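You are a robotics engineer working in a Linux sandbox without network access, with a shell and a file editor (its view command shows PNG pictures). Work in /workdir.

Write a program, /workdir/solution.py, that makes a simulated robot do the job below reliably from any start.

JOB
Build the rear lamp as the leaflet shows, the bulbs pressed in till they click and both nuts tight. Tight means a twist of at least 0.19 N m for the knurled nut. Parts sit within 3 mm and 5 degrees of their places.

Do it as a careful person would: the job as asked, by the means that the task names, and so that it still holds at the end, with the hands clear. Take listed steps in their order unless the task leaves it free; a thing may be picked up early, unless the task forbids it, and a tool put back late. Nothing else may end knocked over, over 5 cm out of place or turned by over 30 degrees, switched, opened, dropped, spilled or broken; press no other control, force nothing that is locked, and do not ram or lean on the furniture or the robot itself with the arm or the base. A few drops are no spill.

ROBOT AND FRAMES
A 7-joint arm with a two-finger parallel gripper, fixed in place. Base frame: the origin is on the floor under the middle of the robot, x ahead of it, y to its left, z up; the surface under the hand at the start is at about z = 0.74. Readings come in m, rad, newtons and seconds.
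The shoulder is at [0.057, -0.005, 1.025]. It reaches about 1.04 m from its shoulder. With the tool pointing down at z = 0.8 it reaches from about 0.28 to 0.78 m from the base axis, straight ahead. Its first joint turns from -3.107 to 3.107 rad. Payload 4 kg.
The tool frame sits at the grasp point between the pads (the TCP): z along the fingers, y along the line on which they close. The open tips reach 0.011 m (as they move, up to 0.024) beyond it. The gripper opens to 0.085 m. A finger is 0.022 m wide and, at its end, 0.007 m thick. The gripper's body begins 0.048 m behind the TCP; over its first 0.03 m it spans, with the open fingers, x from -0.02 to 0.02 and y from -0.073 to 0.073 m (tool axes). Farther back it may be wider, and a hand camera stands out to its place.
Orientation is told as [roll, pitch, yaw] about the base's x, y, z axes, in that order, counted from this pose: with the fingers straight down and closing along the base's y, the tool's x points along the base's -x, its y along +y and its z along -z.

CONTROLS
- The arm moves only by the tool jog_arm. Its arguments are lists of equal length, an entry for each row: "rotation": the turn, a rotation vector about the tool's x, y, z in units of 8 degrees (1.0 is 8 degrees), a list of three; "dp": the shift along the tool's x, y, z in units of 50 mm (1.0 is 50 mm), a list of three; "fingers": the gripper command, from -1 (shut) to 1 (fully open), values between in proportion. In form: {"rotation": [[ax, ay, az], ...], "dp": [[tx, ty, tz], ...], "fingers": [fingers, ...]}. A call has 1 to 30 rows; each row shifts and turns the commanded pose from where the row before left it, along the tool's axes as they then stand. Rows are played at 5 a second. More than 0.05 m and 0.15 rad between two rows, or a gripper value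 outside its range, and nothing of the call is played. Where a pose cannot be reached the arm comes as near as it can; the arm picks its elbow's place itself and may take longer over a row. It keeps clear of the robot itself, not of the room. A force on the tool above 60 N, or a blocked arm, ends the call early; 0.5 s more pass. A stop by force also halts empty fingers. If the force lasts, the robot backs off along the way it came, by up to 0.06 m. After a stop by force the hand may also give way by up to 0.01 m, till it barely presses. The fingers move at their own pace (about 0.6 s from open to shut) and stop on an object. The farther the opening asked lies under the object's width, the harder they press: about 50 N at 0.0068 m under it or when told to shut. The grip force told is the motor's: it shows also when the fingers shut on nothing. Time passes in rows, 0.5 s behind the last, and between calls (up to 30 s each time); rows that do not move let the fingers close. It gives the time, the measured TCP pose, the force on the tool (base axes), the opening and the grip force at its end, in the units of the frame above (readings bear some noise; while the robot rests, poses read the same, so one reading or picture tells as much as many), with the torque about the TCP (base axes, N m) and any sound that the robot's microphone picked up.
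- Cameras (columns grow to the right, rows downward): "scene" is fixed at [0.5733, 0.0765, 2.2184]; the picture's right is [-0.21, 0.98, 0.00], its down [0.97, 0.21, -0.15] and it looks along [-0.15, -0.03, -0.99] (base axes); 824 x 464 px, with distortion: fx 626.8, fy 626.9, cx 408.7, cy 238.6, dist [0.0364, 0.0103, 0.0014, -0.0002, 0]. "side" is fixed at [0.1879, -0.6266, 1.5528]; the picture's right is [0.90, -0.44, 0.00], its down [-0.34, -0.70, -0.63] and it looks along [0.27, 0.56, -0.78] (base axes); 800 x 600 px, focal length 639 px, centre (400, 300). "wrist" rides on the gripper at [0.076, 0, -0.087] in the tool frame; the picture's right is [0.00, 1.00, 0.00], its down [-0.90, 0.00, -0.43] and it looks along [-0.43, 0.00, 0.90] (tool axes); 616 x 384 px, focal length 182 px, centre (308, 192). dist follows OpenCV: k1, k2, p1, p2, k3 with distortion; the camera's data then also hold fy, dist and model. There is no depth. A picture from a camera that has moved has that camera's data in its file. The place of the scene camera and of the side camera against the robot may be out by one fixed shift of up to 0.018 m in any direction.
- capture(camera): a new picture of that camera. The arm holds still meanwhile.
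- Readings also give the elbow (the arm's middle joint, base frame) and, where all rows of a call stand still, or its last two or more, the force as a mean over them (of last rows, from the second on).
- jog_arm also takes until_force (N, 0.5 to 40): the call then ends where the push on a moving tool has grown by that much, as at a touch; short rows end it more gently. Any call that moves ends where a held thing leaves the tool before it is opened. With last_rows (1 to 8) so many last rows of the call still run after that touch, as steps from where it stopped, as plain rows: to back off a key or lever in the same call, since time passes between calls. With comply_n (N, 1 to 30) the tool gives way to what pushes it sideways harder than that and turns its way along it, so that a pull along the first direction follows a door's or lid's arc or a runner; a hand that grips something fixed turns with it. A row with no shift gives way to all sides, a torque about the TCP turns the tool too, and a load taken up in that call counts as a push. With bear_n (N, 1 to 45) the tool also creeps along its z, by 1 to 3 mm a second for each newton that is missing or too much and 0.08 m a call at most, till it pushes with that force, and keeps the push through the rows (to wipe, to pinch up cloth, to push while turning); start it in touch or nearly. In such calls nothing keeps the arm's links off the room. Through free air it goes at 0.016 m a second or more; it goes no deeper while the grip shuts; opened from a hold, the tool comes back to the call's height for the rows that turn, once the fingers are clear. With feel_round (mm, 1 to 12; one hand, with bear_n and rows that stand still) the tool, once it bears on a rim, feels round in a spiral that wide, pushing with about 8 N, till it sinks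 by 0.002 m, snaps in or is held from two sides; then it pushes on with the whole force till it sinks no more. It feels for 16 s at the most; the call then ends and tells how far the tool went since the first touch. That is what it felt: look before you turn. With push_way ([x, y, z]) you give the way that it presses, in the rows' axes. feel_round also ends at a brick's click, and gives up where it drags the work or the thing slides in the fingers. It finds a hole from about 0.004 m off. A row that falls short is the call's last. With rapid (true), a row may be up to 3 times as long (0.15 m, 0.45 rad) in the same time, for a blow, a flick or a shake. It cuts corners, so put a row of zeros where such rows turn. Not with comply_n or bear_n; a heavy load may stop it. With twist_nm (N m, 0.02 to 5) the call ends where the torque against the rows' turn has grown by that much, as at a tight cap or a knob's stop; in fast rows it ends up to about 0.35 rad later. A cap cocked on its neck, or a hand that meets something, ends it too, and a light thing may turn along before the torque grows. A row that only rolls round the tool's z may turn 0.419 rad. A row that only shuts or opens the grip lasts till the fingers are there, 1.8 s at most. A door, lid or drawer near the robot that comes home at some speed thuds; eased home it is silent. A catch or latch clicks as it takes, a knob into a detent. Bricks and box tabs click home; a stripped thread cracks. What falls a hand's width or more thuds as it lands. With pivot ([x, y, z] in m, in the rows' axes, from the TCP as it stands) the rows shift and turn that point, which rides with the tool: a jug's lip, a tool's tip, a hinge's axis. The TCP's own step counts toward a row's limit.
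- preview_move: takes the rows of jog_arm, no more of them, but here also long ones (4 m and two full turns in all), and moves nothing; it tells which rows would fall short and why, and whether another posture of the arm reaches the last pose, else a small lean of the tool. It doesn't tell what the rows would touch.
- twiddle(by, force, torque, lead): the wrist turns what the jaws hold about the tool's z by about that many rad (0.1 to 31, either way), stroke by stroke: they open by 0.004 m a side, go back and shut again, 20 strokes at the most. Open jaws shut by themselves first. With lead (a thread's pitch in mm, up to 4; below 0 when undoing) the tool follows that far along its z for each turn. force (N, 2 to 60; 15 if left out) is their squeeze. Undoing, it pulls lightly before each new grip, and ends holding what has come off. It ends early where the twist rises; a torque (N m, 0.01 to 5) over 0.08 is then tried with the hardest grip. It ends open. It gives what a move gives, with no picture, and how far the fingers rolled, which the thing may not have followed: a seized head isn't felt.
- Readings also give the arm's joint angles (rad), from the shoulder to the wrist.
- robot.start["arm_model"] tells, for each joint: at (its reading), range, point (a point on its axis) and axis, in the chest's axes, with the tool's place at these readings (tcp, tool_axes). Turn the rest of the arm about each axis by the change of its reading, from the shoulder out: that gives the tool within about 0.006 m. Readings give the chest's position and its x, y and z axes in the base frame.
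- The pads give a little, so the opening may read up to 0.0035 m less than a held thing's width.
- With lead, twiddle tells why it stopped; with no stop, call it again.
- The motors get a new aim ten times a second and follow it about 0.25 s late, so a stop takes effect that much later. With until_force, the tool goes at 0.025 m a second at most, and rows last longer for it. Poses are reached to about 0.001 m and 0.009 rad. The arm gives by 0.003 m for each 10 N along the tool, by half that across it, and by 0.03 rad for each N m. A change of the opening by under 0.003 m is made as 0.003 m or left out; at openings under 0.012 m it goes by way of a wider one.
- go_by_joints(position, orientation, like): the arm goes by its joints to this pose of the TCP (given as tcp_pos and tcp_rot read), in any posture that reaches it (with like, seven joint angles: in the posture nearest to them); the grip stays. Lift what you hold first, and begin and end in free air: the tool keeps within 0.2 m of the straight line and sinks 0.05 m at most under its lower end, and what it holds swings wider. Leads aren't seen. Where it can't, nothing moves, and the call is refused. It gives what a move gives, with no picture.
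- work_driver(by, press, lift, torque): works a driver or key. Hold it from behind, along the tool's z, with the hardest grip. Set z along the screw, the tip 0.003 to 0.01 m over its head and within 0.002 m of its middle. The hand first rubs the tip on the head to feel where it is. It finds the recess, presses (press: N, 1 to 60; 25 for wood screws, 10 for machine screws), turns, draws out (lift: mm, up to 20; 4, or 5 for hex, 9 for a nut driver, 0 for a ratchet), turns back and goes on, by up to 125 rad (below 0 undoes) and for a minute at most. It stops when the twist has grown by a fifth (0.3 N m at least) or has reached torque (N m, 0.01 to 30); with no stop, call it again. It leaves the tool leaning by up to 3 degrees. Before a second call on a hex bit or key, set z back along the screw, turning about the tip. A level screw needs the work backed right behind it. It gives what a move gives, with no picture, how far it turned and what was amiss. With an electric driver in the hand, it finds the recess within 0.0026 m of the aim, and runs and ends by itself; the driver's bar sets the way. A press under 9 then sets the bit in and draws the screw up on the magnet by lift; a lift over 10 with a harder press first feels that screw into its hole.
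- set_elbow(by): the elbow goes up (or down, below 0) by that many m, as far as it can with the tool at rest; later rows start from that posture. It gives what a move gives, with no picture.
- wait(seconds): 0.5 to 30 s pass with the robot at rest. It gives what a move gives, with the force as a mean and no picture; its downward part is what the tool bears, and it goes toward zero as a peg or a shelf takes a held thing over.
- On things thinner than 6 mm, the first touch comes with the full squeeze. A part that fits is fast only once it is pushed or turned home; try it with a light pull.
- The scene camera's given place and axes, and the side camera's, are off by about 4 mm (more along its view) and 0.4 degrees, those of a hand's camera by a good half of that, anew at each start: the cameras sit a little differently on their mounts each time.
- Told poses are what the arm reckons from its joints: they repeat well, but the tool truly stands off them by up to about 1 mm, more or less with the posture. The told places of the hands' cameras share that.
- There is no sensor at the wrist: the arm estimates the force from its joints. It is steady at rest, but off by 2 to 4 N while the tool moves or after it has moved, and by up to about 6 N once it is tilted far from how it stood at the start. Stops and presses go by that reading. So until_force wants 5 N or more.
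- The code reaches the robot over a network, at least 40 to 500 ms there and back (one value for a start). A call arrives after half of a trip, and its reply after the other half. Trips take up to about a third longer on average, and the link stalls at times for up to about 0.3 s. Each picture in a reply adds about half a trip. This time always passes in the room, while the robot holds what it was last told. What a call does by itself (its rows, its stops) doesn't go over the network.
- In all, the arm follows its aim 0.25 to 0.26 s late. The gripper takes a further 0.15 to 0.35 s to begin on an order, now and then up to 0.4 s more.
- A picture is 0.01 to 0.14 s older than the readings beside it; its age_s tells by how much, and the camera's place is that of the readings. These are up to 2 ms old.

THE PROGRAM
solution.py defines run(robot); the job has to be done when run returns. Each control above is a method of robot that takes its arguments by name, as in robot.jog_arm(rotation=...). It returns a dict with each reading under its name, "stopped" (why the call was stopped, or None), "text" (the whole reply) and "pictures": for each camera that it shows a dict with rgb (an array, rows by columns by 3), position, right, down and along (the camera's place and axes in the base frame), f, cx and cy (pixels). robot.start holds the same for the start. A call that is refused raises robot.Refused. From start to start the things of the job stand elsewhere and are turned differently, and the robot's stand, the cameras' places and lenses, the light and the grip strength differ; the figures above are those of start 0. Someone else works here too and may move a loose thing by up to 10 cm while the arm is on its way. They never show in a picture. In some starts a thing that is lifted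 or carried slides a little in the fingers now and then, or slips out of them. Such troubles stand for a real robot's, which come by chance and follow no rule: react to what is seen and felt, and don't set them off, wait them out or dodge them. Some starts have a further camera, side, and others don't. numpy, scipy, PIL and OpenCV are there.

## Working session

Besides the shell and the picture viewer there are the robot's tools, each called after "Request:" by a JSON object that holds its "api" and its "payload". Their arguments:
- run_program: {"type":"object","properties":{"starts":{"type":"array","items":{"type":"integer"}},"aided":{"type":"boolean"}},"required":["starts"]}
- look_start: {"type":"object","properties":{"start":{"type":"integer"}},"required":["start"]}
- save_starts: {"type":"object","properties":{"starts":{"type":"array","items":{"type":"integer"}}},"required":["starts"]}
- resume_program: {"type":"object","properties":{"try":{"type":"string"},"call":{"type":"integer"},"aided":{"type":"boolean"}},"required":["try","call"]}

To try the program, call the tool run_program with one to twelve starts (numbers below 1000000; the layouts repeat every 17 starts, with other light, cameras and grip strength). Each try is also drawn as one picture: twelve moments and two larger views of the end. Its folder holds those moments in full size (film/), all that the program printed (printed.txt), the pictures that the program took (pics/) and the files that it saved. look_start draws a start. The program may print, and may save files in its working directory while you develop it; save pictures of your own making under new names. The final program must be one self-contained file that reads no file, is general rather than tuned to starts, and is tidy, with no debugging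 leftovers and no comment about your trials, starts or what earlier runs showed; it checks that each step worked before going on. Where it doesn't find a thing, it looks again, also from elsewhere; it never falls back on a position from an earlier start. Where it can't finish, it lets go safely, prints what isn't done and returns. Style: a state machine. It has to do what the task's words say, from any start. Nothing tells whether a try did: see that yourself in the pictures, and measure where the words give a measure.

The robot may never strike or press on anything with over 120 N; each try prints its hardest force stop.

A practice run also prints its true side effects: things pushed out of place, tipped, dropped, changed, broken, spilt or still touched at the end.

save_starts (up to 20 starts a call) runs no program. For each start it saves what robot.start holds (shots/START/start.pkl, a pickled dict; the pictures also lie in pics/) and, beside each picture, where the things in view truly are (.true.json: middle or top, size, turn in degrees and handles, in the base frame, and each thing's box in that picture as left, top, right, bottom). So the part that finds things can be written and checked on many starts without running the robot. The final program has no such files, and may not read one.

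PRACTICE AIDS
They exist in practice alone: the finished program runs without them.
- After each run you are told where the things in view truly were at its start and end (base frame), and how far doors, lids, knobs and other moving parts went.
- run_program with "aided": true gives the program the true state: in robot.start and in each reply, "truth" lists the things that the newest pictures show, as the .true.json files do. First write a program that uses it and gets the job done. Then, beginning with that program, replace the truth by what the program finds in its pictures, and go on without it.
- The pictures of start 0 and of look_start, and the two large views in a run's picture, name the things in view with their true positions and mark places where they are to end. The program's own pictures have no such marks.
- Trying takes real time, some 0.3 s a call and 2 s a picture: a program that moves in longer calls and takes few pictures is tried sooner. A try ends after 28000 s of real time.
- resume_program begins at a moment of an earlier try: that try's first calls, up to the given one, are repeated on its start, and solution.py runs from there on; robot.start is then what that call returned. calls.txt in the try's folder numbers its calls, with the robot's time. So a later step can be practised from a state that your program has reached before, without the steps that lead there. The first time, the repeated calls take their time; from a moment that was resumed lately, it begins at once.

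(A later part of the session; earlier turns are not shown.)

View /workdir/v/a.png

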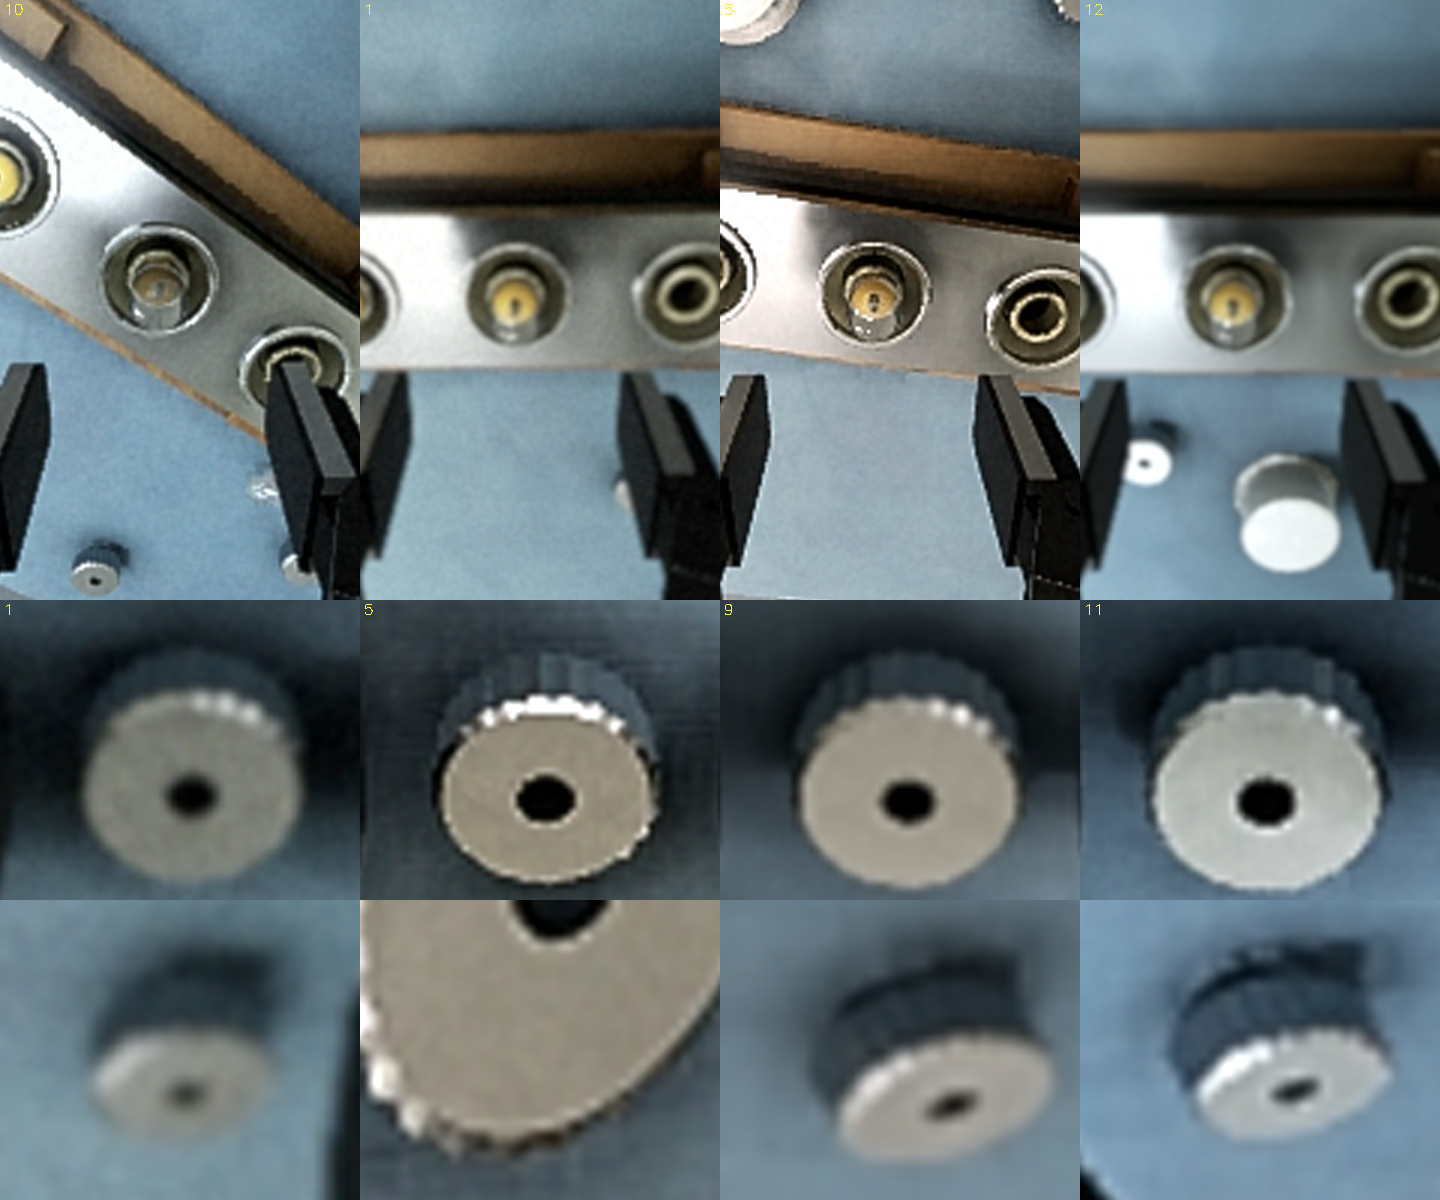

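```bash
cd /workdir; ls; wc -l src/*.py hooks.py; cat src/00_head.py src/10_geometry.py src/20_arm.py
```

```text
__pycache__
build.sh
dev.py
ed.py
exp
hooks.py
lib.py
mont.py
pics
resume.py
runs
shots
shots.py
solution.py
src
start0
stats.py
t1.py
t10.py
t11.py
t12.py
t13.py
t14.py
t15.py
t16.py
t17.py
t18.py
t19.py
t2.py
t20.py
t21.py
t22.py
t3.py
t4.py
t5.py
t6.py
t7.py
t8.py
t9.py
v
    9 src/00_head.py
  101 src/10_geometry.py
  238 src/20_arm.py
  204 src/30_view.py
   94 src/35_stencil.py
  311 src/40_parts.py
  125 src/50_bench.py
  501 src/60_job.py
   99 hooks.py
 1682 total
"""Builds the rear lamp: gasket, reflector, bulbs, lenses, bezel, nuts."""
import copy
import functools
import math

import cv2
import numpy as np
from scipy.spatial.transform import Rotation

# ---------------------------------------------------------------- geometry

UP = np.array([0.0, 0.0, 1.0])
TOOL_DOWN = np.diag([-1.0, 1.0, -1.0])


def vec(*values):
    return np.array(values, float)


def norm(v):
    return float(np.linalg.norm(v))


def unit(v):
    return np.asarray(v, float) / max(norm(v), 1e-12)


def flat(v):
    return vec(v[0], v[1], 0.0)


def heading(angle):
    return vec(math.cos(angle), math.sin(angle), 0.0)


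def bearing(v):
    return math.atan2(v[1], v[0])


def wrap(angle):
    return (angle + math.pi) % (2 * math.pi) - math.pi


def turn(rotvec):
    """Rotation matrix of a rotation vector."""
    return cv2.Rodrigues(np.asarray(rotvec, float).reshape(3, 1))[0]


def turn_of(matrix):
    """Rotation vector of a rotation matrix."""
    return Rotation.from_matrix(matrix).as_rotvec()


def swing(a, b):
    """The smallest rotation vector that takes direction a to direction b."""
    axis = np.cross(a, b)
    return unit(axis) * math.atan2(norm(axis), float(np.dot(a, b)))


def box_corners(xs, ys, zs):
    return np.array([(x, y, z) for x in xs for y in ys for z in zs], float)


class Pose:
    """A rigid frame: origin p, axes in the columns of R."""

    def __init__(self, p=(0.0, 0.0, 0.0), R=None):
        self.p = np.array(p, float)
        self.R = np.eye(3) if R is None else np.array(R, float)

    def __matmul__(self, other):
        return Pose(self.p + self.R @ other.p, self.R @ other.R)

    def __call__(self, points):
        return np.asarray(points, float) @ self.R.T + self.p

    def inv(self):
        return Pose(-self.R.T @ self.p, self.R.T)

    def shifted(self, by):
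        return Pose(self.p + by, self.R)

    def raised(self, by):
        return self.shifted(UP * by)

    def at_height(self, z):
        return self.raised(z - self.p[2])

    def nudged(self, x):
        """Shifted by x[:3] and turned by x[3:], both in its own axes."""
        return self @ Pose(x[:3], turn(x[3:6]))

    @property
    def yaw(self):
        return bearing(self.R[:, 0])

    @property
    def tilt(self):
        return math.acos(min(1.0, abs(self.R[2, 2])))


def upright(p, yaw=0.0):
    return Pose(p, turn(UP * yaw))


def tool_axes(yaw, pitch=0.0, roll=0.0):
    """Tool axes; a positive pitch points the fingers towards the heading yaw, with the camera below."""
    return turn(UP * yaw) @ turn([roll, 0, 0]) @ turn([0, -pitch, 0]) @ TOOL_DOWN


# ---------------------------------------------------------------- the arm

OPEN = 0.085
ROW_SHIFT, ROW_TURN, MAX_ROWS = 0.05, math.radians(8), 30


def tip_reach(width):
    """How far the finger tips stand beyond the TCP at this opening."""
    return math.sqrt(0.0571 ** 2 - (width / 2 - 0.0049) ** 2) - 0.0327


class Trouble(Exception):
    """A step did not work; the state machine decides what to do about it."""


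class Kinematics:
    """The arm's joints, from the model that the robot gives."""

    def __init__(self, start):
        model = start["arm_model"]
        chest = Pose(start["chest position"], np.array(start["chest axes"]).T)
        self.at = np.array(model["at"])
        self.low, self.high = np.array(model["range"]).T
        self.points = chest(model["point"])
        self.axes = np.array([unit(chest.R @ a) for a in model["axis"]])
        self.tool = chest @ Pose(model["tcp"], Rotation.from_matrix(np.array(model["tool_axes"]).T).as_matrix())
        self.shoulder = vec(*self.points[0, :2], self.points[1, 2])
        self.upper = norm(self.points[3] - self.points[1])
        self.fore = norm(self.points[5] - self.points[3])
        self.hand = norm(self.tool.p - self.points[5])

    def forward(self, q):
        """The tool's pose, and each joint's point and axis."""
        R, p = np.eye(3), np.zeros(3)
        points, axes = np.empty((7, 3)), np.empty((7, 3))
        for i in range(7):
            points[i], axes[i] = R @ self.points[i] + p, R @ self.axes[i]
            R = R @ turn(self.axes[i] * (q[i] - self.at[i]))
            p = points[i] - R @ self.points[i]
        return Pose(p, R) @ self.tool, points, axes

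    def slack(self, pose):
        """How much farther the wrist could stretch at this pose, in m."""
        return self.upper + self.fore - norm(pose.p - self.hand * pose.R[:, 2] - self.shoulder)

    def solve(self, pose, q, keep_elbow_up=False):
        """The joint angles next to q that reach the pose, limits aside; None if there are none."""
        q = np.array(q, float)
        for _ in range(40):
            now, points, axes = self.forward(q)
            error = np.r_[pose.p - now.p, 0.3 * turn_of(pose.R @ now.R.T)]
            if norm(error) < 3e-4:
                return q
            J = np.vstack([np.cross(axes, now.p - points).T, 0.3 * axes.T])
            if keep_elbow_up:
                J[:, 2] = 0
            step = J.T @ np.linalg.solve(J @ J.T + 1e-4 * np.eye(6), error)
            q += step * min(1.0, 0.4 / max(np.abs(step).max(), 1e-9))
        return None

    def posture(self, pose):
        """The elbow-up joint angles for a pose; None if it is out of reach."""
        wrist = pose.p - self.hand * pose.R[:, 2] - self.shoulder
        a, b, c = self.upper, self.fore, norm(wrist)
        if not 0.25 < c < a + b - 0.002:
            return None
        lift = math.acos(wrist[2] / c) - math.acos((a * a + c * c - b * b) / (2 * a * c))
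        bend = math.pi - math.acos((a * a + b * b - c * c) / (2 * a * b))
        q = vec(bearing(wrist), lift, 0, bend, 0, 0, 0)
        straight, _, axes = self.forward(q)
        ahead, side = straight.R[:, 2], axes[5]
        q[5] = norm(swing(ahead, pose.R[:, 2]))
        q[4] = swing(side, unit(np.cross(ahead, pose.R[:, 2]))) @ axes[4]
        bent, _, axes = self.forward(q)
        q[6] = turn_of(pose.R @ bent.R.T) @ axes[6]
        return self.solve(pose, q, keep_elbow_up=True)

    def margin(self, q):
        """The least distance of any joint from its ends, in rad."""
        return -1.0 if q is None else float(np.minimum(q - self.low, self.high - q).min())

    def ease(self, pose):
        """Above 0 where the pose is well within reach and away from a straight wrist; 1 is ample."""
        q = self.posture(pose)
        if q is None:
            return -1.0
        return min(1.0, (self.slack(pose) - 0.008) / 0.04, (self.margin(q) - 0.15) / 0.35, (abs(q[5]) - 0.3) / 0.3)

    def follow(self, path, q):
        """The least joint margin along a path of poses."""
        least = math.inf
        for pose in path:
            q = self.solve(pose, q)
            if q is None:
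                return -1.0
            least = min(least, self.margin(q))
        return least


def line(a, b, shift=0.04, extra_turns=0, least_rows=1):
    """Poses from a to b, a row apart; the lean and the turn about the vertical change evenly."""
    leans = [swing(-UP, pose.R[:, 2]) for pose in (a, b)]
    yaws = [bearing((turn(-lean) @ pose.R @ TOOL_DOWN)[:, 0]) for lean, pose in zip(leans, (a, b))]
    spin = wrap(yaws[1] - yaws[0]) + 2 * math.pi * extra_turns
    rows = max(least_rows, math.ceil(norm(b.p - a.p) / shift), math.ceil((abs(spin) + norm(leans[1] - leans[0])) / 0.12))
    return [Pose(a.p + (b.p - a.p) * t,
                 turn(leans[0] + (leans[1] - leans[0]) * t) @ turn(UP * (yaws[0] + spin * t)) @ TOOL_DOWN)
            for t in np.arange(1, rows + 1) / rows]


def arc(a, b, centre, dip, extra_turns):
    """Poses from a to b that swing round a vertical axis, drawn in towards it by dip on the way."""
    start, end = flat(a.p - centre), flat(b.p - centre)
    sweep = wrap(bearing(end) - bearing(start))
    length = math.hypot(max(norm(start), norm(end)) * sweep, abs(norm(end) - norm(start)) + math.pi * dip)
    poses = line(a, b, 0.03, extra_turns, math.ceil(length / 0.035))
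    for k, pose in enumerate(poses, 1):
        t = k / len(poses)
        radius = norm(start) + (norm(end) - norm(start)) * t
        radius = max(radius - dip * math.sin(math.pi * t), min(radius, 0.42))
        pose.p[:2] = (centre + radius * heading(bearing(start) + sweep * t))[:2]
    return poses


class Arm:
    """Moves the tool to poses in the base frame and keeps the last readings."""

    def __init__(self, robot):
        self.robot = robot
        self.kin = Kinematics(robot.start)
        self.opening = robot.start["width"]
        self.load_width = None
        self.heard = ""
        self.read(robot.start)
        self.aim = self.pose

    def read(self, reply):
        self.reply = reply
        self.pose = Pose(reply["tcp_pos"], Rotation.from_euler("xyz", reply["tcp_rot"]).as_matrix() @ TOOL_DOWN)
        self.joints = np.array(reply["joint angles"])
        self.width = reply["width"]
        self.force = np.array(reply.get("mean force", reply["wrist_force"]))
        self.stopped = reply["stopped"] or ""
        self.heard += str(reply.get("heard") or "")
        if self.load_width and not self.grips(self.load_width):
            self.load_width = None
            raise Trouble("the part left the fingers")

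    def grips(self, width):
        return abs(self.width - width) < 0.006 and self.reply["gripper_force"] > 4

    def call(self, name, **arguments):
        """Runs a control that leaves the aim where the tool ends."""
        try:
            self.read(getattr(self.robot, name)(**arguments))
        except self.robot.Refused as refusal:
            raise Trouble(f"{name} was refused: {refusal}") from None
        finally:
            self.aim = self.pose

    def play(self, path, **options):
        """Plays poses as rows; False if the robot stopped early."""
        fingers = float(np.clip(2 * self.opening / OPEN - 1, -1, 1))
        for first in range(0, len(path), MAX_ROWS):
            rows = path[first:first + MAX_ROWS]
            steps = [a.inv() @ b for a, b in zip([self.aim] + rows, rows)]
            self.call("jog_arm", rotation=[(turn_of(step.R) / ROW_TURN).tolist() for step in steps],
                      dp=[(step.p / ROW_SHIFT).tolist() for step in steps], fingers=[fingers] * len(steps), **options)
            aim = rows[-1]
            if self.stopped:
                aim = Pose(self.pose.p, min(rows, key=lambda row: norm(row.p - self.pose.p)).R)
            if norm(turn_of(aim.R.T @ self.pose.R)) < 0.03 and norm(aim.p - self.pose.p) < (0.04 if self.force[2] > 15 else 0.025):
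                self.aim = aim
            if self.stopped:
                return False
        return True

    def miss(self, goal, lever=0.1):
        """How far the tool is from a goal; turns count by their effect at the lever's length."""
        return norm(goal.p - self.pose.p) + lever * norm(turn_of(goal.R @ self.pose.R.T))

    def move(self, goal, shift=0.04, **options):
        """A straight move; False if it was stopped."""
        return self.play(line(self.aim, goal, shift), **options)

    def feel(self, height, shift, force=6.0):
        """Goes straight down to a height of the TCP; False if it touched something before."""
        return self.move(self.aim.at_height(height), shift, until_force=force)

    def settle(self, goal, lever=0.03, within=0.0006, tries=4):
        """Takes out what is left between the measured pose and a goal close by."""
        for _ in range(tries):
            if self.miss(goal, lever) < within:
                break
            shift, spin = goal.p - self.pose.p, turn_of(goal.R @ self.pose.R.T)
            path = line(self.aim, Pose(self.aim.p + 0.7 * shift, turn(0.7 * spin) @ self.aim.R))
            self.play(path + path[-1:])
        self.aim = Pose(self.pose.p, self.aim.R)

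    def press(self, most):
        """Pushes straight down, a little harder each time, till something clicks; steers out any sideways push."""
        start, unloaded, self.heard = self.pose, self.force, ""
        for _ in range(22):
            steer = flat(0.0002 * (self.force - unloaded) + 0.5 * (start.p - self.pose.p))
            if not self.move(self.aim.shifted(steer - 0.002 * UP), 0.0012):
                break
            if self.heard or self.force[2] > most or self.pose.p[2] < start.p[2] - 0.008:
                break
        self.move(start, 0.008)
        return bool(self.heard)

    def grip(self, opening):
        if opening > self.width:
            self.load_width = None
        if opening != self.opening:
            self.opening = opening
            self.play([self.aim])

    def rest(self):
        self.play([self.aim] * 2)

    def repose(self, goal):
        """Goes by the joints to a pose high above the bench, with the elbow up."""
        posture = self.kin.posture(goal)
        if self.kin.margin(posture) <= 0:
            raise Trouble("a pose is out of reach")
        angles = Rotation.from_matrix(goal.R @ TOOL_DOWN).as_euler("xyz")
        self.call("go_by_joints", position=goal.p.tolist(), orientation=angles.tolist(), like=posture.tolist())

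    def hulls(self):
        """Convex pieces that together hold the whole arm."""
        _, joints, _ = self.kin.forward(self.joints)
        ball = np.array([unit(p) for p in box_corners((-1, 0, 1), (-1, 0, 1), (-1, 0, 1))])
        chain = [(self.kin.shoulder - UP * 0.3, 0.13), (self.kin.shoulder, 0.08), (joints[3], 0.08), (joints[5], 0.07),
                 (self.pose((0.02, 0, -0.15)), 0.085), (self.pose((0, 0, -0.03)), 0.08)]
        return [np.vstack([a + ra * ball, b + rb * ball]) for (a, ra), (b, rb) in zip(chain, chain[1:])]
```

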